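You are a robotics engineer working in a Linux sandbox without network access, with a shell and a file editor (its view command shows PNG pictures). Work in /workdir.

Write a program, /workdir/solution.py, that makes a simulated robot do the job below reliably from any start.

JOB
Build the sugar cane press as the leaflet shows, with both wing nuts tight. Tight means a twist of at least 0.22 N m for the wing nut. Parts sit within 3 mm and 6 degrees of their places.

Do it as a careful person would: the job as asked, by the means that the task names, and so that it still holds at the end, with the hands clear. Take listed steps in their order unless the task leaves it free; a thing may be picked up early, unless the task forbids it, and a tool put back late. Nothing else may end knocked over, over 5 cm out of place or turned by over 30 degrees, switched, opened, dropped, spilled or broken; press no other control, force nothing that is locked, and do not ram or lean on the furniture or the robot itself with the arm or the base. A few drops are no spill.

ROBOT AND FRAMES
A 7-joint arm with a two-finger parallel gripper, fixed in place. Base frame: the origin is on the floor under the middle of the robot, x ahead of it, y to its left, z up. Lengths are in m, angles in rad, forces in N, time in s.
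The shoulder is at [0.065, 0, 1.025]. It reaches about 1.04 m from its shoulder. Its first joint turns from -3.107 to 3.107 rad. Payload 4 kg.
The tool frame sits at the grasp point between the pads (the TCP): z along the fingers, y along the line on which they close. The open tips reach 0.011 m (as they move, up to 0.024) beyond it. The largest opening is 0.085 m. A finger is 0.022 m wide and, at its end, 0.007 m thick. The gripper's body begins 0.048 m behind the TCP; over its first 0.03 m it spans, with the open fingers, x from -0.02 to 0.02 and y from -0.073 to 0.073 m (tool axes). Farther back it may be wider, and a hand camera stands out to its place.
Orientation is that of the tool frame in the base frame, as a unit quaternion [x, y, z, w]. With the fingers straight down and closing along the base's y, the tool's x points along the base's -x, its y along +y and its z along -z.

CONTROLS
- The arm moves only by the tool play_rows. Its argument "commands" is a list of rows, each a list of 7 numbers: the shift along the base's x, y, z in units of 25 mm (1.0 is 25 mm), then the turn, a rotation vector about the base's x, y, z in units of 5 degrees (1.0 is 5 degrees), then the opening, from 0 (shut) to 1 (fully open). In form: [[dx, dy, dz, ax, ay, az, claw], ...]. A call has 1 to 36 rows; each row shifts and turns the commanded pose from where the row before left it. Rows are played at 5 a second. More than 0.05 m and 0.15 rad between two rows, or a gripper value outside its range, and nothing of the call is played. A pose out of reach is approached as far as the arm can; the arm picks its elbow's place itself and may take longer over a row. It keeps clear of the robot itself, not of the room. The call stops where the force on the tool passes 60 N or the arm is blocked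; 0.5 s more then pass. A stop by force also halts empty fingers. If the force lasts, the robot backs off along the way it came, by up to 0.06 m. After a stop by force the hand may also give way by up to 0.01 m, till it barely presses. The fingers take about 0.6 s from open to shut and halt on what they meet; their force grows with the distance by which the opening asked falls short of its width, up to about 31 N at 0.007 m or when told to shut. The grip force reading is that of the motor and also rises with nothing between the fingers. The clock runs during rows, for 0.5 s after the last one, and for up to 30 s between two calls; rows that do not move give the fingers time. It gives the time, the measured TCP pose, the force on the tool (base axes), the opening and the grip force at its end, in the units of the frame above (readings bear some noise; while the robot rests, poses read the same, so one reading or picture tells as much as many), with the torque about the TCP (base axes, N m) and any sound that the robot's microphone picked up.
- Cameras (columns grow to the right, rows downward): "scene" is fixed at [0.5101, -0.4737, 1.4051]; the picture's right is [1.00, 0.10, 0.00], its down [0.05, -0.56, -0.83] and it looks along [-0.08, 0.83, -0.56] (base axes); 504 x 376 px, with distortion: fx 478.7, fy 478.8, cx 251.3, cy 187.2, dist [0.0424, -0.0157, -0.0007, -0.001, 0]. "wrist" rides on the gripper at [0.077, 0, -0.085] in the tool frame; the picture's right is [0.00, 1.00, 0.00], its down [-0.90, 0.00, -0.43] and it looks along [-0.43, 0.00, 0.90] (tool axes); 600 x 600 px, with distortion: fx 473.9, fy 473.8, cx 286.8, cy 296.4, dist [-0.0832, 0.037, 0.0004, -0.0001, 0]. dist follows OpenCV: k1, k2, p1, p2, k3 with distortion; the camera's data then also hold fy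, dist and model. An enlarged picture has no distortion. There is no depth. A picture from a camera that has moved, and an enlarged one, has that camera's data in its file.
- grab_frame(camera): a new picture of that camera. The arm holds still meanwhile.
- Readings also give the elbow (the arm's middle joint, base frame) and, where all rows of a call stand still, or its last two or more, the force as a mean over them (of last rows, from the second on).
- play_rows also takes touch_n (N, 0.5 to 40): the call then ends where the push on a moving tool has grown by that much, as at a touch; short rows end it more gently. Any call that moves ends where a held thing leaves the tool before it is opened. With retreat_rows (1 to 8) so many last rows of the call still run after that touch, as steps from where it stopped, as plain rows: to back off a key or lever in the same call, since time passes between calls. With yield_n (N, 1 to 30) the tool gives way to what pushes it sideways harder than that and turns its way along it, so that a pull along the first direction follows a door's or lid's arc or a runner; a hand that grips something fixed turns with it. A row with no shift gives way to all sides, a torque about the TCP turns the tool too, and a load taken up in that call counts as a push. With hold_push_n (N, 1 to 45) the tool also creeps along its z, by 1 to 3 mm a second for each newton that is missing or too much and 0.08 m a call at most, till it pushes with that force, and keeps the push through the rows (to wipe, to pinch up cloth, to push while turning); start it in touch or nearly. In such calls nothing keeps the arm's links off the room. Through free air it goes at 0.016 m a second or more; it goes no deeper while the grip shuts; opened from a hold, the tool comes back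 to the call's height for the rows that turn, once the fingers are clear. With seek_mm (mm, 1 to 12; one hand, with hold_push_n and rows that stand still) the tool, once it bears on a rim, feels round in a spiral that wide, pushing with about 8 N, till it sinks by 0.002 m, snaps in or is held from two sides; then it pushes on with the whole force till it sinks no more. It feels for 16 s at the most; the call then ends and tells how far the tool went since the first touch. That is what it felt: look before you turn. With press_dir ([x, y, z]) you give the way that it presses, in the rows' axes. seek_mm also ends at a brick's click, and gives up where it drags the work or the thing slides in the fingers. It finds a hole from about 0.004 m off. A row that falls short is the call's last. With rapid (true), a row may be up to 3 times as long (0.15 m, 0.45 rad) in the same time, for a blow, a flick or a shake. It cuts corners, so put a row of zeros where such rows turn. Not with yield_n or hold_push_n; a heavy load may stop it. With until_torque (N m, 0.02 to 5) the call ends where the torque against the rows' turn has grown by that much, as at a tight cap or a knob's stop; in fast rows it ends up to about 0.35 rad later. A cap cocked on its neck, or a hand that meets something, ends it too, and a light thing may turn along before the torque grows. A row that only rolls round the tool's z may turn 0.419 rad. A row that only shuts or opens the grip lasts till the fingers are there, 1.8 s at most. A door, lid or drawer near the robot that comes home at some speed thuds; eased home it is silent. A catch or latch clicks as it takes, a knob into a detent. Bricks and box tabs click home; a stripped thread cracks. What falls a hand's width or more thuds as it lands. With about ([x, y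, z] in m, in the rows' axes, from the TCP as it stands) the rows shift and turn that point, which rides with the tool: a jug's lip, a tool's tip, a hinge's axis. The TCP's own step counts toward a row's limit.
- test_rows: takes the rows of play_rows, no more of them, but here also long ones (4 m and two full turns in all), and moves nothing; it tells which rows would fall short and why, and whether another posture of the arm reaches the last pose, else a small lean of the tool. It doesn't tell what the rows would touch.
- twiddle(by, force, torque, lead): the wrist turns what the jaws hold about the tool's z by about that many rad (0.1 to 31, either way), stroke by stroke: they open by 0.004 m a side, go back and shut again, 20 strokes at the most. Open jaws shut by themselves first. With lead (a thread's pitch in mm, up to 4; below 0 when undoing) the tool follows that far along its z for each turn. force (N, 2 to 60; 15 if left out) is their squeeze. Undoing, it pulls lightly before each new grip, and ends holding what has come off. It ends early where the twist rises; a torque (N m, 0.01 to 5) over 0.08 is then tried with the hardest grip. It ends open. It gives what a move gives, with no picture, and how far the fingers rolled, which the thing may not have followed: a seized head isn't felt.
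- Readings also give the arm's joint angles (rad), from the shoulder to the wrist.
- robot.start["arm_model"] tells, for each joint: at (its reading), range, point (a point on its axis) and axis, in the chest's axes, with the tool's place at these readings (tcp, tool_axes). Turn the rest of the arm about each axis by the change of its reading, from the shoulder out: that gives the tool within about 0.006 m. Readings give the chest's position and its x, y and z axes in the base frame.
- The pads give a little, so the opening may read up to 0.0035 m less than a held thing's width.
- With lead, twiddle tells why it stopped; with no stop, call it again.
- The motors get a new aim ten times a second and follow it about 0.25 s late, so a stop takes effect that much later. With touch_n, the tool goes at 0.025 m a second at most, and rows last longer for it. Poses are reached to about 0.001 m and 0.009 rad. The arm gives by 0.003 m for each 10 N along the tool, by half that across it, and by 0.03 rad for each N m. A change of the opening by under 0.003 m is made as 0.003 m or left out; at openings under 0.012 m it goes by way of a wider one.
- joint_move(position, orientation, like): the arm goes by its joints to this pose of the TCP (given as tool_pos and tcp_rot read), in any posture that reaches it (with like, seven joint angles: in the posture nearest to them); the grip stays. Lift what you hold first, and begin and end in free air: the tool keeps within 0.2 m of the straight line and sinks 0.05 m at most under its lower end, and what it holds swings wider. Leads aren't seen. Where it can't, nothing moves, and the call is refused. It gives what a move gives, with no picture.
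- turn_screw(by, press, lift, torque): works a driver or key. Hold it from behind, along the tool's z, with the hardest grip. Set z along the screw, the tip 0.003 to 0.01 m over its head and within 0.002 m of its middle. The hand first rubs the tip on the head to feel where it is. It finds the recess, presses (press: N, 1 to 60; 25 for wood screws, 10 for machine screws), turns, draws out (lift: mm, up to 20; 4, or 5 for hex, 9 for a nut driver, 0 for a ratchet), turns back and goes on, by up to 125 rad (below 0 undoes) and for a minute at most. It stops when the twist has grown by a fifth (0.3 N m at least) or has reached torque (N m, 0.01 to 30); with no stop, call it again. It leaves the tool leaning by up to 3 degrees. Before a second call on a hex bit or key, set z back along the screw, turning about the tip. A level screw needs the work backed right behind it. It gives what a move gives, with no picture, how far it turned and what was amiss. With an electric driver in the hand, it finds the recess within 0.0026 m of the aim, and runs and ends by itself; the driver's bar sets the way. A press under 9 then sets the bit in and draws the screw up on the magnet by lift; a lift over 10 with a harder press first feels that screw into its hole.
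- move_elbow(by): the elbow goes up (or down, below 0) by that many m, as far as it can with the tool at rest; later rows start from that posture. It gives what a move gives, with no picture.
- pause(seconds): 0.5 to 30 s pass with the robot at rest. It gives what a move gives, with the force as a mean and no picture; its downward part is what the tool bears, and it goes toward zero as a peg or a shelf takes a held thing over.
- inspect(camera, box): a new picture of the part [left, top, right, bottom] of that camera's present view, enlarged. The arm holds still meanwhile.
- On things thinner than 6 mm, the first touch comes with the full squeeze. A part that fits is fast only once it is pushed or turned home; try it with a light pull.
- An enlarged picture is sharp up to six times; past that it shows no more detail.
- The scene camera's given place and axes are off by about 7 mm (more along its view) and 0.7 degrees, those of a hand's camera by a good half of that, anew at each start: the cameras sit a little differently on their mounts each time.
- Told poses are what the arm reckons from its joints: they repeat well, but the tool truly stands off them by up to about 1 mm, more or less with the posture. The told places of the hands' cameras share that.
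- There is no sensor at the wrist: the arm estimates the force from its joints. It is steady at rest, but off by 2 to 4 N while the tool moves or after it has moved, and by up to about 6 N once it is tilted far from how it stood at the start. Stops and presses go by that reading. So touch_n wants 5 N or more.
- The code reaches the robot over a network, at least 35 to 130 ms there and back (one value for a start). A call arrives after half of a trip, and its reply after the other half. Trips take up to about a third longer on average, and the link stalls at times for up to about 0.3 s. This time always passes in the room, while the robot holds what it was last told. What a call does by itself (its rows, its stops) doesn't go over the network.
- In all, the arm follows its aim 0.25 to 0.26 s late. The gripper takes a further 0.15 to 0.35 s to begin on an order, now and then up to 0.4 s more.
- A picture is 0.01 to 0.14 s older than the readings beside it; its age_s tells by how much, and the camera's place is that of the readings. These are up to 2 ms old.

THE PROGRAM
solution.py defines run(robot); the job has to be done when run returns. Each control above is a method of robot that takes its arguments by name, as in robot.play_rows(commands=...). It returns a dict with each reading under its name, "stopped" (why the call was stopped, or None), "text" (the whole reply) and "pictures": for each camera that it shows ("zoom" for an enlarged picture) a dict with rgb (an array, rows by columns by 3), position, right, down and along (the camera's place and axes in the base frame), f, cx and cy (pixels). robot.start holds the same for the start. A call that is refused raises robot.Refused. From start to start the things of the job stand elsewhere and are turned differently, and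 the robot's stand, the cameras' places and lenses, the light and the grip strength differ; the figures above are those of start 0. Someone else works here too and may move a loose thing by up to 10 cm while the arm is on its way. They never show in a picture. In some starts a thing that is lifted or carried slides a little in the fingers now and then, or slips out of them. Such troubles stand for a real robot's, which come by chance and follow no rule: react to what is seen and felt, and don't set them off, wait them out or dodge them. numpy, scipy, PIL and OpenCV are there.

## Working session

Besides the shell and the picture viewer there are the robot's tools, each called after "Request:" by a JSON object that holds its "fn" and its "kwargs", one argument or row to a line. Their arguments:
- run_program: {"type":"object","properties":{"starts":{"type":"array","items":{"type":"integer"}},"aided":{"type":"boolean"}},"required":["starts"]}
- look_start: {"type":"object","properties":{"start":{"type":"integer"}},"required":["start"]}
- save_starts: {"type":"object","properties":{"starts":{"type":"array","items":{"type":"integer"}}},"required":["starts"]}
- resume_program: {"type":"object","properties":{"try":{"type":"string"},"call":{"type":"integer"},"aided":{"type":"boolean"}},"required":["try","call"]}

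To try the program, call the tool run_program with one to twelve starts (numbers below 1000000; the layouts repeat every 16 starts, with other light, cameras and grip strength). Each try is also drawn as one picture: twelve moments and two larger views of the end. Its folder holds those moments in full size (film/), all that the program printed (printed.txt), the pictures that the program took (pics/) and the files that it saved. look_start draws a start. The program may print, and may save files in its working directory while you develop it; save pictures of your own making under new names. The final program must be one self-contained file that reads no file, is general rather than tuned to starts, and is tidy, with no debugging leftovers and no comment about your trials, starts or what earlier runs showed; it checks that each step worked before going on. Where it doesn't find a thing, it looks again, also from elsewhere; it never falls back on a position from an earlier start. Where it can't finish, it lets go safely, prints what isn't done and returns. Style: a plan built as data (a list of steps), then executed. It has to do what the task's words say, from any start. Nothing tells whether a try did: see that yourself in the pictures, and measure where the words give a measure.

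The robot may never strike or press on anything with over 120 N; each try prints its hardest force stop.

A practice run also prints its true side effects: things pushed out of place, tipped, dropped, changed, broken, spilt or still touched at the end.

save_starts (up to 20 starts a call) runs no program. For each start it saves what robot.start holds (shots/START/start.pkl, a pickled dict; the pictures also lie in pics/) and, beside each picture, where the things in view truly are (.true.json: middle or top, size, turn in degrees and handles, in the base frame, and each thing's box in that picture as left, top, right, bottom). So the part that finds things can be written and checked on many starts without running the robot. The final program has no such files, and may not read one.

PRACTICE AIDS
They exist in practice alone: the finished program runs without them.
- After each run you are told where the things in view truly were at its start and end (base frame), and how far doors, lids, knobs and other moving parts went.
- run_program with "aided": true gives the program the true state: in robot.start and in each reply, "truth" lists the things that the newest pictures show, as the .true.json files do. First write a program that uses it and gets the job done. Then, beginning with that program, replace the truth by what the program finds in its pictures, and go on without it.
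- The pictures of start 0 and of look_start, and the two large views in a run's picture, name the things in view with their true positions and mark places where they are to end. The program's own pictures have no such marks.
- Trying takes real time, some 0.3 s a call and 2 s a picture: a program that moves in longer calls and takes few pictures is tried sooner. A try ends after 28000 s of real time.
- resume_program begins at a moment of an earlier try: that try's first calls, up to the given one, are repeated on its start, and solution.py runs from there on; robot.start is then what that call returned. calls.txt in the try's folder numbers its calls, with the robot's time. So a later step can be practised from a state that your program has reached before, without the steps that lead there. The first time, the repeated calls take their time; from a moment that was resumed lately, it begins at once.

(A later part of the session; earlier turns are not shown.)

```bash
cd /workdir && grep -v "guarded8 free\|  pick \|joint_move" runs/036_start3/printed.txt | head -120 | cut -c1-150
```

```text
[464s c436] == put on the left wing nut
[474s c451]   study nut score 0.55 moved 3.5 tilt 90 [ 94.9 165.2   8.5] yaw 100.7 lean [12.6 89.4]
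[474s c451]   plan w11.9 play 6.0 lean 8 up 35 3.9s
[487s c459]    load 0.61 gap 11.6 shift [ 0.6  0.5 -0.2] turn [0.5 0.8 0.2]
[498s c462]    load 0.57 gap 11.6 shift [-0.5  0.2 -0.6] turn [ 0.5  0.7 -0. ]
[502s c464]    guarded6 free left [ 0.2 -0.2  4. ] F [-3.1 -0.5  1.6]
[508s c468]   put [ 390. -125.   -0.] yaw -175.0 lean [0. 0.]
[513s c471]   scan +nut[344, -179, -2]t84m0.47
[517s c475]   study nut score 0.58 moved 0.4 tilt 1 [ 390.3 -125.     0.1] yaw 175.2 lean [-0.5  0.4]
[517s c475]   plan w37.5 play 6.0 lean 1 up None 1.0s
[531s c483]    load 0.59 gap 38.1 shift [ 0.1  0.7 -0.1] turn [-0.8  0.5  0.4]
[536s c485]    load 0.57 gap 38.1 shift [-0.2 -0.  -0.6] turn [-0.2  0.6  0.2]
[536s c486]    track_base base 0.67 shift [0.5 0.2 0. ] turn [ 0.  -0.  -0.1]
[541s c489]    guarded9 free left [-0.  -0.3  3.3] F [-1.1  0.1  0.3]
[544s c493]    placed nut 0.58 fill 0.63 shown 1.00
[544s c493]    in place: [-0.2  0.2  0. ] yaw -179.1 lean [-0.8 -0.1]
[544s c493] == put on the right wing nut
[552s c499]   study nut score 0.61 moved 0.4 tilt 84 [ 334.  -181.5   -3.6] yaw 129.7 lean [-20.7  81.2]
[552s c499]   plan w11.8 play 6.0 lean 0 up 35 4.8s
[568s c507]    load 0.49 gap 12.4 shift [0.4 0.9 0.1] turn [-0.1  0.8  2.3]
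[579s c510]    load 0.59 gap 12.4 shift [ 0.1 -0.1 -0.4] turn [ 0.4 -0.1  0. ]
[583s c512]    guarded6 free left [ 0.2 -0.4  3.2] F [-2.3 -0.7  1.4]
[589s c516]   put [ 390. -125.   -0.] yaw -155.0 lean [0. 0.]
[598s c522]   study nut score 0.57 moved 2.4 tilt 1 [ 391.3 -127.2    0.1] yaw -151.2 lean [-0.9 -0.2]
[598s c522]   plan w37.5 play 6.0 lean 1 up None 1.0s
[608s c530]    load 0.57 gap 38.1 shift [-0.1 -0.7 -0.4] turn [ 0.6 -0.1 -0.5]
[614s c532]    load 0.53 gap 38.1 shift [ 0.   0.8 -0. ] turn [ 0.3 -0.3 -0.2]
[614s c533]    track_base base 0.67 shift [-0.2  0.2 -0. ] turn [ 0.   0.  -0.1]
[620s c536]    guarded9 free left [ 0.  -0.1  3.5] F [-2.7  0.8  2.2]
[623s c540]    placed nut 0.61 fill 0.59 shown 1.00
[623s c540]    in place: [ 0.5 -0.2  0. ] yaw 179.2 lean [-0.7  0. ]
[623s c540] == tighten the left wing nut
[625s c542]    track_base base 0.69 shift [0.7 0.1 0. ] turn [-0.  -0.   0.1]
[625s c543]    nut [-0.2  0.   0.7] yaw -0.1 lean [-0.8 -0.1] height 7.4
[635s c549]    roll 1.42 gap 38.1>38.1 F [ 0.9 -3.3  1.3] M [0.58, -0.08, 0.05] q7 -1.34 q3 0.49 gf 41.2
[645s c554]    roll 2.85 gap 38.1>38.1 F [ 1.9 -1.4  0.7] M [0.29, -0.46, 0.18] q7 -1.02 q3 0.58 gf 41.2
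[655s c559]    roll 3.14 gap 38.1>38.1 F [-2.1 -3.   2.2] M [0.43, -0.2, 0.04] q7 -0.96 q3 0.67 gf 41.1
[665s c564]    roll 3.14 gap 38.1>38.1 F [ 0.8 -4.4  1.7] M [0.5, -0.21, 0.09] q7 -0.87 q3 0.83 gf 40.8
[674s c569]    roll 3.02 gap 38.1>38.1 F [ 1.  -2.7  1.7] M [0.41, -0.25, -0.14] q7 -0.84 q3 0.67 gf 40.8
[684s c574]    roll 3.14 gap 38.1>38.1 F [-3.7 -3.2  1.4] M [0.6, -0.17, 0.07] q7 -0.83 q3 0.69 gf 41.1
[695s c579]    roll 3.14 gap 38.1>38.1 F [ 0.7 -0.6  1.2] M [0.2, -0.18, 0.09] q7 -0.81 q3 0.73 gf 40.6
[706s c584]    roll 3.14 gap 38.1>38.1 F [-0.5 -0.4 -0.4] M [0.33, -0.33, 0.16] q7 -0.85 q3 0.66 gf 40.8
[716s c589]    roll 3.14 gap 38.1>38.1 F [ 0.5 -2.   0.9] M [0.19, -0.05, 0.0] q7 -0.81 q3 0.72 gf 40.5
[726s c594]    roll 3.14 gap 38.1>38.1 F [-0.6 -0.3 -1.2] M [0.28, -0.35, 0.15] q7 -0.85 q3 0.65 gf 41.1
[737s c599]    roll 3.14 gap 38.1>38.1 F [-3.  -4.6  1.6] M [0.36, -0.08, 0.2] q7 -0.84 q3 0.66 gf 41.4
[747s c604]    roll 3.14 gap 38.1>38.1 F [-2.1 -1.2  1. ] M [0.42, -0.26, 0.05] q7 -0.78 q3 0.79 gf 41.5
[758s c609]    call play_rows stop: stopped in row 10: the torque grew by the amount asked; the commanded pose is now the meas F [-3.1 -0.6  0.8] gap 
[758s c609]    roll 3.10 gap 38.1>38.1 F [-3.1 -0.6  0.8] M [-0.33, -0.36, -0.08] q7 -0.38 q3 0.39 gf 41.3
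[759s c611]    nut [-0.2 -0.1 -0.4] yaw 0.9 lean [0. 0.] height -0.4
[768s c615]    roll 0.50 gap 38.1>36.4 F [-0.2  0.   0.9] M [0.19, -0.16, -0.14] q7 -0.81 q3 0.51 gf 32.9
[769s c617]    nut [-0.2  0.1 -0.1] yaw 23.5 lean [0. 0.] height -0.1
[771s c619] == tighten the right wing nut
[774s c621]    track_base base 0.66 shift [-0.5 -0.2 -0. ] turn [ 0.   0.  -0.2]
[774s c622]    nut [ 0.3 -0.2 -0.2] yaw -0.0 lean [-0.7  0. ] height 6.5
[784s c627]    roll 2.33 gap 38.1>38.1 F [ 0.1 -1.7  1.8] M [0.4, -0.07, 0.03] q7 -1.49 q3 1.29 gf 40.7
[793s c632]    roll 2.34 gap 38.1>38.1 F [ 0.4 -0.3  1.7] M [0.39, -0.2, -0.02] q7 -0.93 q3 0.85 gf 41.1
[802s c637]    roll 2.94 gap 38.1>38.1 F [ 0.1 -3.9  0.9] M [0.42, -0.34, 0.13] q7 -0.72 q3 0.87 gf 40.6
[813s c642]    roll 3.14 gap 38.1>38.1 F [ 0.2 -1.  -1.5] M [0.31, -0.17, 0.01] q7 -0.90 q3 0.56 gf 40.7
[824s c647]    roll 3.14 gap 38.1>38.1 F [-3.3 -2.9  2.4] M [0.42, -0.41, 0.16] q7 -0.77 q3 0.78 gf 40.9
[833s c652]    roll 3.11 gap 38.1>38.1 F [-1.8 -2.   0.2] M [0.11, 0.04, 0.06] q7 -0.88 q3 0.56 gf 41.0
[844s c657]    roll 3.14 gap 38.1>38.1 F [ 0.1  0.  -0.3] M [-0.01, 0.06, 0.13] q7 -0.80 q3 0.72 gf 41.0
[854s c662]    roll 3.14 gap 38.1>38.1 F [-1.  -2.3  0.9] M [0.59, -0.48, 0.16] q7 -0.78 q3 0.75 gf 41.3
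[867s c667]    roll 3.14 gap 38.1>38.1 F [ 1.3 -0.3 -1.2] M [-0.01, 0.01, -0.15] q7 -0.81 q3 0.68 gf 41.0
[878s c672]    roll 3.14 gap 38.1>38.1 F [-2.8 -1.1  1.3] M [0.04, 0.04, -0.03] q7 -0.80 q3 0.71 gf 41.1
[887s c677]    roll 3.14 gap 38.1>38.1 F [-0.6  2.   1.5] M [0.21, -0.12, 0.01] q7 -0.83 q3 0.65 gf 41.5
[898s c682]    roll 3.14 gap 38.1>38.1 F [-1.4 -2.1  1.6] M [0.52, -0.29, 0.09] q7 -0.85 q3 0.62 gf 41.0
[907s c687]    call play_rows stop: stopped in row 9: the torque grew by the amount asked; the commanded pose is now the measu F [-1.5  1.   0.7] gap 
[907s c687]    roll 3.14 gap 38.1>38.1 F [-1.5  1.   0.7] M [-0.47, -0.33, 0.03] q7 -0.06 q3 0.37 gf 41.0
[908s c689]    nut [-0.  -0.1 -0.7] yaw 1.7 lean [0. 0.] height -0.7
[917s c693]    roll 0.50 gap 38.1>36.7 F [-0.7 -0.9  0.7] M [0.2, -0.25, -0.04] q7 -0.46 q3 0.48 gf 34.9
[918s c695]    nut [-0.1 -0.1 -0.4] yaw 20.9 lean [0. 0.] height -0.4
[921s c697] == fit the back gear
[926s c701]   scan -nut[19, -96, 18]t126m0.27
[930s c705]   study gear score 0.73 moved 2.1 tilt 0 [ 212.5 -154.     0.1] yaw 31.6 lean [-0.1  0.2]
[930s c705]   plan w48.1 play 6.0 lean 0 up None 0.2s
[939s c713]    load 0.70 gap 47.9 shift [ 0.5  0.  -0.4] turn [ 0. -0.  0.]
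[942s c715]    load 0.78 gap 47.9 shift [-0.9  0.6 -0.2] turn [0.2 0.2 0. ]
[942s c716]    track_base base 0.62 shift [-0.2 -0.1 -0. ] turn [ 0.  -0.   0.1]
[942s c717]    sight_built roller 0.52 shift [ 0.  0. -0.] turn [0.  0.  2.6]
[948s c719]    guarded9 free left [0.5 0.7 0.6] F [-0.1 -0.5  1. ]
[954s c723]    guarded9 free left [-0.2  0.2  2.9] F [0.1 0.1 0.1]
[957s c727]    placed gear 0.75 fill 0.84 shown 0.91
[957s c727]    in place: [ 0.6 -0.  -0. ] yaw 89.9 lean [ 0. -0.]
[957s c727] == fit the left gear
[965s c735]   study gear score 0.77 moved 1.6 tilt 0 [311.7 -79.8   0. ] yaw -156.4 lean [-0.1  0.1]
[965s c735]   plan w48.1 play 6.0 lean 0 up None 0.2s
[974s c743]    load 0.75 gap 47.9 shift [ 0.6  0.4 -0.6] turn [-0.  -0.1 -0. ]
[978s c745]    load 0.71 gap 47.9 shift [ 0.3 -0.  -0.2] turn [-0.  -0.   0.1]
[978s c746]    track_base base 0.60 shift [ 0.3  0.1 -0. ] turn [-0.   0.   0.1]
[978s c747]    sight_built roller 0.33 shift [-0.4  0.6  0. ] turn [-0.  -0.   3.7]
[982s c749]    guarded9 free left [0.8 0.  0.1] F [0.8 0.1 0. ]
[988s c753]    guarded9 free left [0.1 0.5 2.8] F [-0.8 -0.7  2.8]
[991s c757]    placed gear 0.76 fill 0.84 shown 0.88
[991s c757]    in place: [ 0.6  0.1 -0. ] yaw -179.6 lean [-0.1  0. ]
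[991s c757] == fit the right gear
[998s c763]   study gear score 0.59 moved 0.7 tilt 0 [421.7 -12.1   0.1] yaw 6.3 lean [-0.2  0.2]
[998s c763]   plan w48.1 play 6.0 lean 0 up None 0.2s
[1008s c771]    load 0.72 gap 47.9 shift [ 0.5  0.2 -0.5] turn [-0. -0. -0.]
[1011s c772]    call play_rows stop: stopped in row 12: the held thing left the tool; the commanded pose is now the measured on F [ 0.4 -0.9  0.5] gap
To fit the right gear: the gear is not in the fingers.
[1011s c772] !! recover
[1018s c779]    placed gear 0.07 fill 0.04 shown 0.90
[1018s c779]    in place: None
[1024s c784]   scan +gear[269, 6, 12]t14m0.41
[1034s c790]   scan -nut[-31, -156, 17]t131m0.26
[1038s c792] survey {'bar': 1, 'gear': 1}
[1045s c798]   study gear score 0.70 moved 5.8 tilt 0 [269.3   5.7   0.1] yaw 43.0 lean [-0.   0.1]
[1045s c798]   plan w48.1 play 6.0 lean 0 up None 0.2s
[1055s c806]    load 0.69 gap 47.9 shift [ 0.5  0.  -0.4] turn [-0. -0.  0.]
[1061s c808]    load 0.75 gap 47.9 shift [-1.3 -0.1 -0.4] turn [-0.   0.1  0.1]
[1061s c809]    track_base base 0.55 shift [-0.8 -0.1 -0. ] turn [-0.   0.  -0.1]
[1061s c810]    sight_built roller 0.40 shift [ 0.3  0.1 -0. ] turn [ 0.  -0.  -6.1]
[1065s c812]    guarded9 free left [0.1 0.2 0.3] F [-0.4  0.4  2. ]
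[1071s c816]    guarded9 free left [ 0.3 -0.1  2.9] F [-1.5 -0.4  2.5]
[1074s c820]    placed gear 0.80 fill 0.85 shown 0.86
[1074s c820]    in place: [-0.1  0.4  0. ] yaw 179.9 lean [-0.1  0.1]
[1074s c820] == fit the turning bar
[1083s c828]   study bar score 0.65 moved 14.7 tilt 0 [  -0.7 -114.4    2.6] yaw 0.1 lean [-0.3  0.1]
[1083s c828]   plan w18.0 play 6.0 lean 0 up None 0.0s
[1093s c836]    load 0.73 gap 18.0 shift [ 0.1 -0.2  0.3] turn [-0.1 -0.2 -0.1]
```

View /workdir/runs/036_start3/film.png

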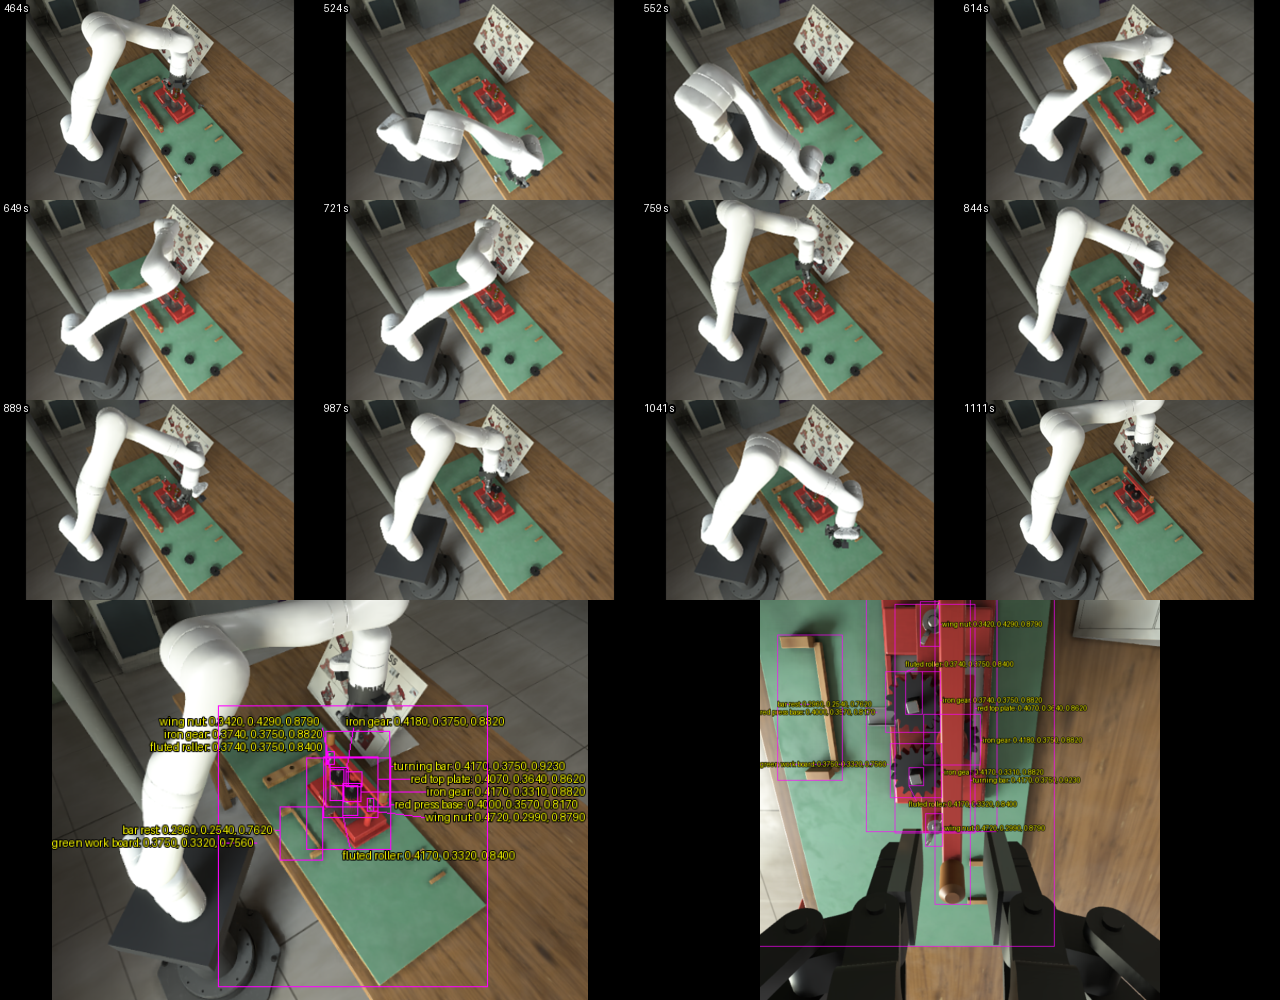

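```bash
cd /workdir && wc -l src/* && cat src/00_head.py src/10_geometry.py src/20_shapes.py
```

```text
   13 src/00_head.py
  247 src/10_geometry.py
   81 src/20_shapes.py
  189 src/30_vision.py
  135 src/40_arm.py
  100 src/50_bench.py
  233 src/55_grips.py
  458 src/60_scout.py
  156 src/70_handler.py
  274 src/80_builder.py
 1886 total
"""Builds the sugar cane press as its leaflet shows."""
from collections import Counter
from contextlib import contextmanager
from functools import cached_property, lru_cache
from heapq import heapify, heappop, heappush
from itertools import product
from typing import NamedTuple

import cv2
import numpy as np
from scipy.optimize import least_squares
from scipy.spatial.transform import Rotation

# ---------------------------------------------------------------- geometry
MM = 0.001
DEG = np.pi / 180
EYE = np.eye(3)
UP = EYE[2]
DOWN = np.diag([-1.0, 1.0, -1.0])
inv = np.linalg.inv
norm = np.linalg.norm


def rot(vector):
    return cv2.Rodrigues(np.array(vector, float))[0]


def rx(angle):
    return rot([angle, 0, 0])


def ry(angle):
    return rot([0, angle, 0])


def rz(angle):
    return rot([0, 0, angle])


def rotvec(R):
    return Rotation.from_matrix(R[:3, :3]).as_rotvec()


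def pose(t=(0, 0, 0), R=EYE):
    T = np.eye(4)
    T[:3, :3], T[:3, 3] = R, t
    return T


def apply(T, points):
    return np.asarray(points, float) @ T[:3, :3].T + T[:3, 3]


def apply_each(poses, points):
    return points @ poses[:, :3, :3].transpose(0, 2, 1) + poses[:, None, :3, 3]


def shifted(T, by):
    return pose(T[:3, 3] + by, T[:3, :3])


def turned(T, R, about):
    return pose(R @ (T[:3, 3] - about) + about, R @ T[:3, :3])


def unit(v):
    return v / np.maximum(norm(v, axis=-1, keepdims=True), 1e-12)


def wrap(angle, period=2 * np.pi):
    return (angle + period / 2) % period - period / 2


def yaw_of(T):
    return np.arctan2(T[1, 0] - T[0, 1], T[0, 0] + T[1, 1])


def tilt_of(T):
    return np.arccos(np.clip(T[2, 2], -1, 1))


def between(a, b):
    return np.arccos(np.clip(a @ b, -1, 1))


def swing(a, b, most=np.pi):
    """The shortest rotation that takes direction a to direction b, or toward it by that much at most."""
    return rot(unit(np.cross(a, b)) * min(between(a, b), most))


def circle(r, x=0.0, y=0.0, n=40):
    a = np.arange(n) * 2 * np.pi / n
    return np.c_[x + r * np.cos(a), y + r * np.sin(a)]


def rect(w, h, x=0.0, y=0.0):
    return np.array([[-w, -h], [w, -h], [w, h], [-w, h]]) / 2 + [x, y]


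def along_loop(loop, step):
    """Points about a step apart on a closed line, and the line's direction at each."""
    ends = np.roll(loop, -1, 0)
    counts = np.maximum(1, np.round(norm(ends - loop, axis=1) / step + 0.0137)).astype(int)
    side = np.repeat(np.arange(len(loop)), counts)
    share = np.concatenate([(np.arange(n) + 0.5) / n for n in counts])[:, None]
    return loop[side] + share * (ends - loop)[side], unit(ends - loop)[side]


class Solid:
    """A body made from a flat figure. Given in mm, kept in m."""

    def __init__(self, loops, low, high, frame):
        self.loops = [np.array(loop, float) * MM for loop in loops]
        self.low, self.high = np.array(low) * MM, np.array(high) * MM
        self.frame = pose(frame[:3, 3] * MM, frame[:3, :3])
        self.into = inv(self.frame)

    @cached_property
    def field(self):
        corner = self.loops[0].min(0)
        cell = max(np.ptp(self.loops[0], axis=0).max() / 400, 0.08 * MM)
        corner = corner - 30 * cell
        size = ((self.loops[0].max(0) - corner) / cell).astype(int) + 30
        mask = np.zeros(size[::-1], np.uint8)
        cv2.fillPoly(mask, [np.round((p - corner) / cell * 16).astype(np.int32) for p in self.loops], 1, shift=4)
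        signed = cv2.distanceTransform(1 - mask, cv2.DIST_L2, 5) - cv2.distanceTransform(mask, cv2.DIST_L2, 5)
        return corner, cell, size, (signed + mask * 1.5) * cell

    def flat_distance(self, u, v):
        corner, cell, size, signed = self.field
        u, v = (u - corner[0]) / cell + 0.5, (v - corner[1]) / cell + 0.5
        i, j = np.clip(u, 0, size[0] - 1), np.clip(v, 0, size[1] - 1)
        inner = signed[j.astype(int), i.astype(int)]
        return np.maximum(inner, 0.7 * inner) + cell * np.hypot(u - i, v - j)

    def hides(self, points, eye):
        """Which of the points are out of sight of the eye because of this body."""
        p = apply(self.into, points)
        ray = unit(apply(self.into, eye) - p)
        ray[np.abs(ray) < 1e-9] = 1e-9
        a, b = (self.low - p) / ray, (self.high - p) / ray
        enter, leave = np.maximum(np.minimum(a, b).max(1), 0.4 * MM), np.maximum(a, b).min(1)
        hidden = leave > enter
        if hidden.any():
            t = enter[hidden, None] + (leave - enter)[hidden, None] * np.linspace(0.1, 0.99, 14) ** 1.7
            hidden[hidden] = self.distance(p[hidden, None] + t[..., None] * ray[hidden, None]).min(1) < -0.1 * MM
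        return hidden


class Slab(Solid):
    """An outline with holes, drawn out along z."""

    def __init__(self, outline, z0, z1, holes=(), frame=pose()):
        outline = np.array(outline, float)
        super().__init__([outline, *holes], [*outline.min(0), z0], [*outline.max(0), z1], frame)

    def distance(self, p):
        side = self.flat_distance(p[..., 0], p[..., 1])
        end = np.maximum(self.low[2] - p[..., 2], p[..., 2] - self.high[2])
        return np.where((side > 0) & (end > 0), np.hypot(side, end), np.maximum(side, end))

    def edges(self, step):
        z0, z1 = self.low[2], self.high[2]
        n = max(1, round((z1 - z0) / step + 0.0137))
        for loop in self.loops:
            p, t = along_loop(loop, step)
            for z in (z0, z1):
                yield np.c_[p, np.full(len(p), z)], np.c_[t, np.zeros(len(p))]
            if len(loop) < 16:
                z = z0 + (np.arange(n) + 0.5) / n * (z1 - z0)
                yield np.c_[np.repeat(loop, n, 0), np.tile(z, len(loop))], np.tile(UP, (n * len(loop), 1))

    def limbs(self, eye, step):
        return []


class Lathe(Solid):
    """A profile of (radius, z) points, spun about z."""

    def __init__(self, profile, frame=pose()):
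        self.profile = np.array(profile, float)
        r, z = self.profile.T
        figure = np.c_[np.where(r == 0, -3, r), z]
        super().__init__([figure], [-r.max(), -r.max(), z.min()], [r.max(), r.max(), z.max()], frame)
        self.profile *= MM

    def distance(self, p):
        return self.flat_distance(np.hypot(p[..., 0], p[..., 1]), p[..., 2])

    def edges(self, step):
        for r, z in self.profile[self.profile[:, 0] > 0]:
            c = circle(1, n=max(16, round(2 * np.pi * r / step)))
            yield np.c_[c * r, np.full(len(c), z)], np.c_[-c[:, 1], c[:, 0], np.zeros(len(c))]

    def limbs(self, eye, step):
        """The outlines of the round sides, which shift with the eye."""
        for (r0, z0), (r1, z1) in zip(self.profile, self.profile[1:]):
            if r0 == r1 and z1 > z0 and norm(eye[:2]) > 1.5 * r0:
                n = max(2, round((z1 - z0) / step + 0.0137))
                z = z0 + (np.arange(n) + 0.5) / n * (z1 - z0)
                for side in (1, -1):
                    a = np.arctan2(eye[1], eye[0]) + side * np.arccos(r0 / norm(eye[:2]))
                    yield np.c_[np.full(n, r0 * np.cos(a)), np.full(n, r0 * np.sin(a)), z], np.tile(UP, (n, 1))


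def box(x0, x1, y0, y1, z0, z1):
    return Slab(rect(x1 - x0, y1 - y0, (x0 + x1) / 2, (y0 + y1) / 2), z0, z1)


class Shape:
    """Solids that make up one rigid part."""

    def __init__(self, solids, step, folds=1):
        self.solids, self.step, self.folds = solids, step * MM, folds
        self.points, self.tangents = self.gather(lambda s: s.edges(self.step))
        self.low, self.high = self.points.min(0), self.points.max(0)
        self.middle = (self.low + self.high) / 2
        self.radius = norm(self.points - self.middle, axis=1).max()

    def gather(self, lines_of):
        lines = [(apply(s.frame, p), t @ s.frame[:3, :3].T) for s in self.solids for p, t in lines_of(s)]
        return [np.concatenate([np.zeros((0, 3))] + [line[k] for line in lines]) for k in (0, 1)]

    def lines(self, eye):
        p, t = self.gather(lambda s: s.limbs(apply(s.into, eye), self.step))
        return np.r_[self.points, p], np.r_[self.tangents, t]

    def distance(self, points):
        return np.min([s.distance(apply(s.into, points)) for s in self.solids], 0)

    def hides(self, points, eye):
        hidden = np.zeros(len(points), bool)
        for s in self.solids:
            hidden[~hidden] = s.hides(points[~hidden], eye)
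        return hidden


class Thing:
    """A shape at a place."""

    def __init__(self, kind, T, shape=None):
        self.kind, self.T, self.shape = kind, T, shape or SHAPES[kind]
        self.score, self.merit = 0.0, 1.0

    @property
    def middle(self):
        return apply(self.T, self.shape.middle)

    @property
    def points(self):
        return apply(self.T, self.shape.points)

    def distance(self, points):
        return self.shape.distance(apply(inv(self.T), points))

    def hides(self, points, eye):
        into = inv(self.T)
        return self.shape.hides(apply(into, points), apply(into, eye))


# ---------------------------------------------------------------- the kit and the hand (mm)
KING, LEFT, RIGHT = (0, 15.55), (-31.11, -15.55), (31.11, -15.55)
AXLES, STUDS = (KING, LEFT, RIGHT), ((-92, 0), (92, 0))


def gear_outline():
    angles = (np.arange(16)[:, None] * 22.5 + [-7.7, -2.45, 2.45, 7.7]).ravel() * DEG
    return np.tile([19, 24.35, 24.35, 19], 16)[:, None] * np.c_[np.cos(angles), np.sin(angles)]


def plate_outline():
    half = [(106, 15), (52, 15), (52, 34), (-52, 34), (-52, 15), (-106, 15)]
    return half + [(-x, -y) for x, y in half]


def peg(x, y, *profile):
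    return Lathe([(0, profile[0][1]), *profile, (0, profile[-1][1])], pose([x, y, 0]))


WING = [(7.1, 2.3), (12, 4), (19, 14), (17.9, 21.6), (12, 21.6), (6.6, 11.9)]
BORES = [circle(10.8, *at) for at in AXLES]
SHAPES = {
    "base": Shape([box(-125, 125, -62, 62, 0, 7.9), Slab(rect(223.4, 111.8), 7.9, 32.4, [rect(131.8, 100)]),
                   Slab(rect(131.8, 100), 7.9, 28.6, BORES), box(-11, 11, -82, -56, 24, 31)]
                  + [peg(*at, (9.5, 32.4), (9.5, 99.2), (3.9, 99.5), (3.9, 124.5), (3, 125.7)) for at in STUDS], 3),
    "bush": Shape([Lathe([(7.3, 0), (9.2, 0), (10.4, 1.2), (10.4, 11.6), (15, 11.6), (15, 19.6), (8.85, 19.6),
                          (7.3, 18.1)])], 1.5, 0),
    "roller": Shape([peg(0, 0, (5.5, 0), (7, 1.5), (7, 18.2), (20.5, 18.2), (20.5, 77.9), (7, 77.9), (7, 98.8)),
                     Slab(rect(9.4, 9.4), 99.8, 127.7)], 2, 4),
    "plate": Shape([Slab(plate_outline(), 0, 12, BORES + [circle(4.63, *at, 20) for at in STUDS])], 3),
    "nut": Shape([Lathe([(4.3, 0), (8.45, 0), (8.45, 11.9), (4.3, 11.9)])]
                 + [Slab(WING, -1.65, 1.65, frame=pose(R=rz(a) @ rx(np.pi / 2))) for a in (0, np.pi)], 1.2, 2),
    "gear": Shape([Slab(gear_outline(), 0, 12, [rect(10.23, 10.23)])], 1.5, 4),
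    "bar": Shape([box(-124, 124, -8.8, 8.8, 20, 30), peg(0, 0, (13, 0), (13, 20))]
                 + [peg(x, 0, (10.9, 30), (10.9, 65), (6, 70)) for x in (-113, 113)], 3, 2),
    "board": Shape([box(-430, 430, -170, 170, -12, 0)], 8, 2),
    "leaflet": Shape([Slab(rect(420, 304, 0, 152), -3, 0, frame=pose(R=rx(61 * DEG))), box(-210, 210, 8, 175, 0, 2)], 8),
    "holders": Shape([Slab(rect(32.4, 192, -200, -20), 0, 20, [circle(7.4, -200, y, 20) for y in (-100, -20, 60)]),
                      box(-86, -74, -131, -99, 0, 20), box(74, 86, -131, -99, 0, 20), box(-74, 74, -99, -91, 0, 8),
                      box(190, 350, 101, 129, 0, 8)], 4),
}


def fingertip(gap):
    """How far the tips reach beyond the TCP at this opening."""
    return np.interp(gap, [0.013, 0.030, 0.047, 0.068, 0.085], [0.0243, 0.0237, 0.022, 0.0173, 0.011])


def hand_boxes(gap):
    """The hand in the tool frame, as boxes: four for the fingers, two for their links, then the knuckles and the rest."""
    g, tip = gap / 2 / MM, fingertip(gap) / MM
    right = [(-11, 11, g, g + 7.5, tip - 38, tip), (-8, 8, g + 7.5, g + 14, tip - 40, tip - 7),
             (-14, 14, g, g + 31, tip - 60, tip - 39)]
    pairs = [b for x0, x1, y0, y1, z0, z1 in right for b in ((x0, x1, y0, y1, z0, z1), (x0, x1, -y1, -y0, z0, z1))]
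    return pairs + [(-20, 20, -73, 73, -106, tip - 59), (-56, -32, -16, 16, -124, -87), (66, 100, -20, 20, -140, -87),
                    (30, 79, -45, 45, -172, -140), (-42, 42, -42, 42, -350, -106)]


@lru_cache(None)
def hand_shape(gap_mm):
    """What the fingers hide from the hand camera."""
    return Shape([box(*(np.array(b) + [-1, 1, -0.3, 0.3, -1, 1])) for b in hand_boxes(gap_mm * MM)[:6]], 50)


@lru_cache(None)
def hand_points(gap_mm, coarse=1):
    """Points on the hand's skin, and the room that each one needs."""
    points, room = [], []
    for n, limits in enumerate(hand_boxes(gap_mm * MM)):
        step = coarse * (4.5 if n < 4 else 9 if n < 6 else 16)
        axes = [np.linspace(a, b, int((b - a) / step) + 2) for a, b in np.reshape(limits, (3, 2))]
        grid = np.stack(np.meshgrid(*axes, indexing="ij"), -1)
        if n == 6:
            grid[..., 1] *= np.interp(limits[5] - grid[..., 2], [0, 30], [31 + gap_mm / 2, 66 + gap_mm / 12]) / 73
        skin = np.ones(grid.shape[:3], bool)
        skin[1:-1, 1:-1, 1:-1] = False
        points.append(grid[skin] * MM)
        room.append(np.full(skin.sum(), 0 if n < 4 else 3 * MM if n < 6 else 7 * MM))
    return np.concatenate(points), np.concatenate(room)
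```

```bash
cd /workdir && cat src/30_vision.py src/40_arm.py
```

```text
# ---------------------------------------------------------------- fitting shapes to pictures
GREY, GREENISH, GREEN, WOOD, RED, BRASS = range(6)
BOARD_CHROMA = (-0.33, -0.19)


def chroma(rgb):
    """Red and blue relative to green, and brightness, all as logarithms."""
    image = np.log(cv2.GaussianBlur(rgb.astype(np.float32), (0, 0), 1.0) + 6)
    return image[..., 0] - image[..., 1], image[..., 2] - image[..., 1], image.mean(-1)


class Camera:
    """How a camera truly sits, relative to its told place, and its colour cast."""

    def __init__(self):
        self.error, self.cast = pose(), np.zeros(2)

    def balance(self, view):
        red, blue, _ = chroma(view.rgb)
        green = np.maximum(red, blue) < -0.07
        if green.mean() > 0.05:
            self.cast = np.array([np.median(red[green]), np.median(blue[green])]) - BOARD_CHROMA


class View:
    """One picture without distortion, and the hand as it stood in it."""

    def __init__(self, picture, camera, hand=None):
        self.rgb, self.camera, self.hand = picture["rgb"], camera, hand
        self.f, self.centre = picture["f"], np.array([picture["cx"], picture["cy"]])
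        axes = Rotation.from_matrix(np.c_[picture["right"], picture["down"], picture["along"]])
        self.told = pose(picture["position"], axes.as_matrix())
        self.levels = {}

    @property
    def T(self):
        return self.told @ self.camera.error

    @property
    def eye(self):
        return self.T[:3, 3]

    @cached_property
    def colours(self):
        red, blue = np.array(chroma(self.rgb)[:2]) - self.camera.cast[:, None, None]
        tests = [(blue < -0.55) & (-blue > 2.3 * red + 0.1) & (red > -0.2), (red > 0.2) & (blue > -0.45 * red),
                 (red > 0.08) & (blue < -0.12), (red < -0.25) & (blue < -0.07), np.maximum(red, blue) < -0.07]
        return np.select(tests, [BRASS, RED, WOOD, GREEN, GREENISH], GREY).astype(np.uint8)

    def covered(self, pixels, things, z):
        """Which of these pixels show one of the things, none of which lies under height z."""
        points, hit = self.on_plane(pixels, z), np.zeros(len(pixels), bool)
        for thing in things:
            hit[~hit] = thing.hides(points[~hit], self.eye)
        return hit

    def project(self, points):
        p = apply(inv(self.T), points)
        return self.f * p[..., :2] / np.maximum(p[..., 2:], 1e-3) + self.centre

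    def on_plane(self, pixels, z):
        T = self.T
        flat = (np.asarray(pixels, float) - self.centre) / self.f
        ray = flat @ T[:3, :2].T + T[:3, 2]
        return T[:3, 3] + ray * (z - T[2, 3]) / np.minimum(ray[..., 2:], -1e-3)

    def shows(self, pixels, margin=3):
        return ((pixels > margin) & (pixels < np.array(self.rgb.shape[1::-1]) - 1 - margin)).all(-1)

    def pixel_size(self, point):
        return max(apply(inv(self.T), point)[2], 0.02) / self.f

    def slopes(self, shrink):
        """The picture's colour slopes along x and y at about that coarseness, and the coarseness used."""
        shrink = 2 ** (max(0, round(2 * np.log2(shrink))) / 2)
        if shrink not in self.levels:
            image = np.log(self.rgb.astype(np.float32) + 25)
            image = cv2.GaussianBlur(image, (0, 0), max(1.0, 0.8 * shrink))
            image = cv2.warpAffine(image, np.eye(2, 3) / shrink, [int(n / shrink) for n in image.shape[1::-1]])
            self.levels[shrink] = [cv2.Sobel(image, -1, *d, scale=1 / 8) for d in ((1, 0), (0, 1))]
        return *self.levels[shrink], shrink

    def edges_of(self, thing, others=()):
        """Points and directions, in the thing's frame, of those of its edges that this picture shows."""
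        eye = self.eye
        own_eye = apply(inv(thing.T), eye)
        p, t = thing.shape.lines(own_eye)
        keep = self.shows(self.project(apply(thing.T, p))) & (np.abs((t * unit(p - own_eye)).sum(1)) < 0.94)
        for other in [thing, self.hand, *others]:
            if other is not None and keep.any():
                keep[keep] = ~other.hides(apply(thing.T, p[keep]), eye)
        return p[keep], t[keep]

    def normals(self, points, tangents):
        pixels = self.project(points)
        along = unit(self.project(points + 0.1 * MM * tangents) - pixels)
        return pixels, np.c_[-along[:, 1], along[:, 0]]


def edge_strength(gx, gy, nx, ny):
    """From 0 to 1: how clear an edge across the direction (nx, ny) is."""
    across, along = norm(gx * nx + gy * ny, axis=-1), norm(gy * nx - gx * ny, axis=-1)
    clear = np.maximum(across - 1.3 * along - 0.004, 0)
    return clear / (clear + 0.025), across


class Trace:
    """The edges that a picture has near the edges of a thing."""
    STEPS = np.arange(-9, 9.1, 0.5)

    def __init__(self, view, thing, reach, others):
        self.view, self.thing = view, thing
        self.points, tangents = view.edges_of(thing, others)
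        gx, gy, self.shrink = view.slopes(reach / 7 / view.pixel_size(thing.middle))
        self.pixels, self.normal = view.normals(apply(thing.T, self.points), tangents @ thing.T[:3, :3].T)
        if len(self.points):
            line = (self.pixels[:, None] / self.shrink + self.STEPS[:, None] * self.normal[:, None]).astype(np.float32)
            gx, gy = (cv2.remap(g, line, None, cv2.INTER_LINEAR) for g in (gx, gy))
            strength, s = edge_strength(gx, gy, self.normal[:, :1, None], self.normal[:, 1:, None])
            before, here, after = s[:, :-2], s[:, 1:-1], s[:, 2:]
            self.strength = strength[:, 1:-1] * ((here >= before) & (here > after))
            self.offset = self.STEPS[1:-1] + 0.25 * (after - before) / np.maximum(2 * here - before - after, 1e-9)

    def match(self, spread):
        """For each point: the distance to its best edge, that edge's weight, and the distance's slope."""
        T = self.view.T
        p = apply(inv(T) @ self.thing.T, self.points)
        flat = p[:, :2] / p[:, 2:]
        moved = ((self.view.f * flat + self.view.centre - self.pixels) * self.normal).sum(1) / self.shrink
        gaps = self.offset - moved[:, None]
        weights = self.strength * np.exp(-0.5 * np.minimum((gaps / spread) ** 2, 50))
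        rows, best = np.arange(len(p)), weights.argmax(1)
        slope = np.c_[self.normal, -(self.normal * flat).sum(1)] * self.view.f / self.shrink / p[:, 2:]
        return gaps[rows, best], weights[rows, best], slope @ T[:3, :3].T


FREE = (0.02, 0.02, 0.02, 0.5, 0.5, 0.5)
LEVEL = (0.02, 0.02, 0.02, 1e-5, 1e-5, 0.5)
SINGLE_VIEW = (0.02, 0.02, 1e-5, 0.5, 0.5, 0.5)
STEADY = (0.02, 0.02, 1e-6, 0.02, 0.02, 0.5)
HELD = (0.25 * MM, 0.25 * MM, 0.25 * MM, 0.01, 0.01, 0.02)
SLID = (3 * MM, 3 * MM, 3 * MM, 0.15, 0.15, 0.15)
SEATED = (0.02, 0.02, 1e-6, 0.01, 0.01, 0.5)
ON_STUD = (0.2 * MM, 0.2 * MM, 0.02, 1e-3, 1e-3, 0.5)
RESTING = (0.02, 0.02, 1e-6, 1e-5, 1e-5, 0.5)


def fit(thing, views, reaches, others=(), sure=FREE):
    """Moves the thing till its edges lie on those of the pictures, and scores the match from 0 to 1.

    reaches: how far off it may be in each round, in mm; sure: how far its shift and turn may stray.
    """
    start = Thing(thing.kind, thing.T, thing.shape)
    stiffness = np.array(sure, float) ** -2
    for reach in reaches:
        traces = [t for t in (Trace(v, thing, reach * MM, others) for v in views) if len(t.points)]
        for spread in (5, 3.5, 2.5, 1.8, 1.3, 1.0):
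            H, g = np.diag(stiffness), stiffness * np.r_[start.middle - thing.middle, rotvec(start.T @ inv(thing.T))]
            for trace in traces:
                gap, weight, push = trace.match(spread)
                J = np.c_[push, np.cross(apply(thing.T, trace.points) - thing.middle, push)]
                H += (J.T * weight) @ J / spread ** 2
                g += J.T @ (weight * gap) / spread ** 2
            H += 1e-3 * np.trace(H[:3, :3] - np.diag(stiffness[:3])) * np.diag(np.repeat([1, thing.shape.radius ** 2], 3))
            if thing.shape.folds == 0:
                H[3:, 3:] += 1e12 * np.outer(thing.T[:3, 2], thing.T[:3, 2])
            step = np.linalg.solve(H, g)
            thing.T = shifted(turned(thing.T, rot(step[3:]), thing.middle), step[:3])
    thing.score = np.concatenate([np.zeros(10)] + [t.match(1.2)[1] for t in traces]).mean()
    return thing


def calibrate(camera, thing, views):
    """Finds the camera's true seat from pictures of one level thing, and puts the thing where they agree."""
    marks = apply(pose(thing.shape.middle), thing.shape.radius / 2 * np.r_[EYE[:2], -EYE[:2]])
    seen = [(v.told, inv(v.T) @ fit(Thing(thing.kind, thing.T), [v], (14, 7, 3, 1.5)).T) for v in views]
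    level = pose(thing.T[:3, 3], rz(yaw_of(thing.T)))

    def poses(x):
        return pose(x[:3], rot(x[3:6])), level @ pose(x[6:9], rz(x[9]))

    def misfit(x):
        error, T = poses(x)
        gaps = [(apply(told @ error @ own, marks) - apply(T, marks)).ravel() / (1 * MM) for told, own in seen]
        return np.concatenate(gaps + [x[:3] / (5 * MM), x[3:6] / (0.3 * DEG)])

    camera.error, thing.T = poses(least_squares(misfit, np.zeros(10), loss="soft_l1", x_scale=0.01).x)


# ---------------------------------------------------------------- the arm
UPPER_ARM, FOREARM, WRIST = 0.4208, 0.3143, 0.3095
NEAREST, FARTHEST = 0.26, 0.722
OPEN = 0.085


class Trouble(Exception):
    """A step did not work out."""


class Arm:
    """Moves the tool, takes pictures and keeps the latest readings."""

    def __init__(self, robot):
        self.robot, self.state, self.asked_gap = robot, robot.start, OPEN
        points = np.array(robot.start["arm_model"]["point"]) + robot.start["chest position"]
        self.shoulder = np.r_[points[0, :2], points[1, 2]]
        self.lens = robot.start["pictures"]["wrist"]
        self.camera = Camera()
        self.mount = inv(self.T) @ View(self.lens, self.camera).told

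    @property
    def T(self):
        return pose(self.state["tool_pos"], Rotation.from_quat(self.state["tcp_rot"]).as_matrix())

    @property
    def gap(self):
        return self.state["finger_gap"]

    @property
    def q(self):
        return np.array(self.state["joint angles"])

    def wrist(self, T):
        return T[:3, 3] - WRIST * T[:3, 2] - self.shoulder

    def joints(self, T):
        """The joint angles for this pose with the elbow up."""
        w = self.wrist(T)
        q1 = np.arctan2(w[1], w[0])
        q4 = np.arccos(np.clip((w @ w - UPPER_ARM ** 2 - FOREARM ** 2) / (2 * UPPER_ARM * FOREARM), -1, 1))
        q2 = np.arctan2(norm(w[:2]), w[2]) - np.arctan2(FOREARM * np.sin(q4), UPPER_ARM + FOREARM * np.cos(q4))
        M = (rz(q1) @ ry(q2 + q4)).T @ T[:3, :3]
        q5, q6, q7 = -np.arctan2(M[1, 2], M[0, 2]), tilt_of(M), wrap(np.pi - np.arctan2(M[2, 1], -M[2, 0]))
        return np.array([q1, q2, 0, q4, q5, q6, q7])

    def reaches(self, T):
        q = self.joints(T)
        return NEAREST <= norm(self.wrist(T)) <= FARTHEST and 0.24 < q[5] < 1.95 and abs(q[4]) < 1.9 and abs(q[6]) < 2.9

    def within_reach(self, T):
        """The pose, drawn toward the robot or away from it as far as need be."""
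        w = self.wrist(T)
        low, high = np.sqrt(np.maximum(np.array([NEAREST + MM, FARTHEST - MM]) ** 2 - w[2] ** 2, 0.04))
        return shifted(T, np.r_[unit(w[:2]) * np.clip(norm(w[:2]), low, high) - w[:2], 0])

    def leaning(self, T, point, rise):
        """The pose, leant outward about the point if that is needed to reach it and that much above it."""
        for _ in range(2):
            w = self.wrist(T) + UP * rise
            lean = np.clip((norm(w) - FARTHEST + MM) / WRIST, 0, 3 * DEG)
            T = turned(T, rot(unit(np.cross(w, UP)) * lean), point)
        return T

    def ask(self, control, **arguments):
        try:
            return getattr(self.robot, control)(**arguments)
        except self.robot.Refused as refusal:
            raise Trouble(f"the robot refused to {control} ({refusal})") from refusal

    def call(self, control, **arguments):
        self.state = self.ask(control, **arguments)
        return self.state["stopped"]

    def rows(self, poses, step, turn):
        rows, last = [], self.T
        for T in poses:
            shift, spin = T[:3, 3] - last[:3, 3], rotvec(T @ inv(last))
            n = int(np.ceil(max(norm(shift) / step, norm(spin) / turn, 1e-6)))
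            rows += [[*(shift / n / 0.025), *(spin / n / (5 * DEG)), self.asked_gap / OPEN]] * n
            last = T
        return np.array(rows).tolist()

    def follow(self, *poses, step=0.04, turn=0.14, **options):
        """Goes through the poses in straight lines; tells why it was stopped, if it was.

        A careful move that ends pressing on something eases off again.
        """
        rows = self.rows(poses, step, turn)
        for i in range(0, len(rows), 36):
            if self.call("play_rows", commands=rows[i:i + 36], **options):
                return self.state["stopped"]
        short = self.T[:3, 3] - poses[-1][:3, 3]
        if "touch_n" in options and norm(short) > 1.2 * MM:
            self.call("play_rows", commands=self.rows([shifted(self.T, short * (1 - 0.4 * MM / norm(short)))], step, turn))
        return None

    def jump(self, T):
        """Goes by the joints, which also brings the elbow back up; tells whether it could."""
        try:
            return not self.call("joint_move", position=T[:3, 3].tolist(), like=self.joints(T).tolist(),
                                 orientation=Rotation.from_matrix(T[:3, :3]).as_quat().tolist())
        except Trouble:
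            return False

    def roll(self, angle, step, **options):
        """Turns the tool about its own axis; tells why it was stopped, if it was."""
        n = int(np.ceil(abs(angle) / step + 1e-9))
        row = [0, 0, 0, *(self.T[:3, 2] * angle / n / (5 * DEG)).tolist(), self.asked_gap / OPEN]
        return self.call("play_rows", commands=[row] * n, **options)

    def seek(self):
        """Feels round for a hole under the held part, and pushes it in."""
        self.call("play_rows", commands=[[0, 0, 0, 0, 0, 0, self.asked_gap / OPEN]] * 3,
                  hold_push_n=11, seek_mm=4, press_dir=[0, 0, -1])

    def grip(self, gap):
        self.asked_gap = float(np.clip(gap, 0, OPEN))
        self.call("play_rows", commands=[[0, 0, 0, 0, 0, 0, self.asked_gap / OPEN]])

    def look(self, point=None, radius=0.0):
        """A picture from the hand camera: the whole view, or enlarged round a point."""
        lens, size = self.lens, np.array(self.lens["rgb"].shape[1::-1])
        half, middle = size.min() / 2, size / 2
        if point is not None:
            p = apply(inv(self.T @ self.mount @ self.camera.error), point)
            flat = p[:2] / max(p[2], 0.02)
            r2 = min(flat @ flat, 1.0)
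            half = np.clip(lens["f"] * radius / max(p[2], 0.02), size.min() / 12, half)
            middle = lens["f"] * flat * (1 + lens["dist"][0] * r2 + lens["dist"][1] * r2 * r2) + [lens["cx"], lens["cy"]]
            middle = np.clip(middle, half, size - half)
        reply = self.ask("inspect", camera="wrist", box=[*(middle - half).tolist(), *(middle + half).tolist()])
        return View(reply["pictures"]["zoom"], self.camera, Thing("hand", self.T, hand_shape(round(self.gap / MM))))
```

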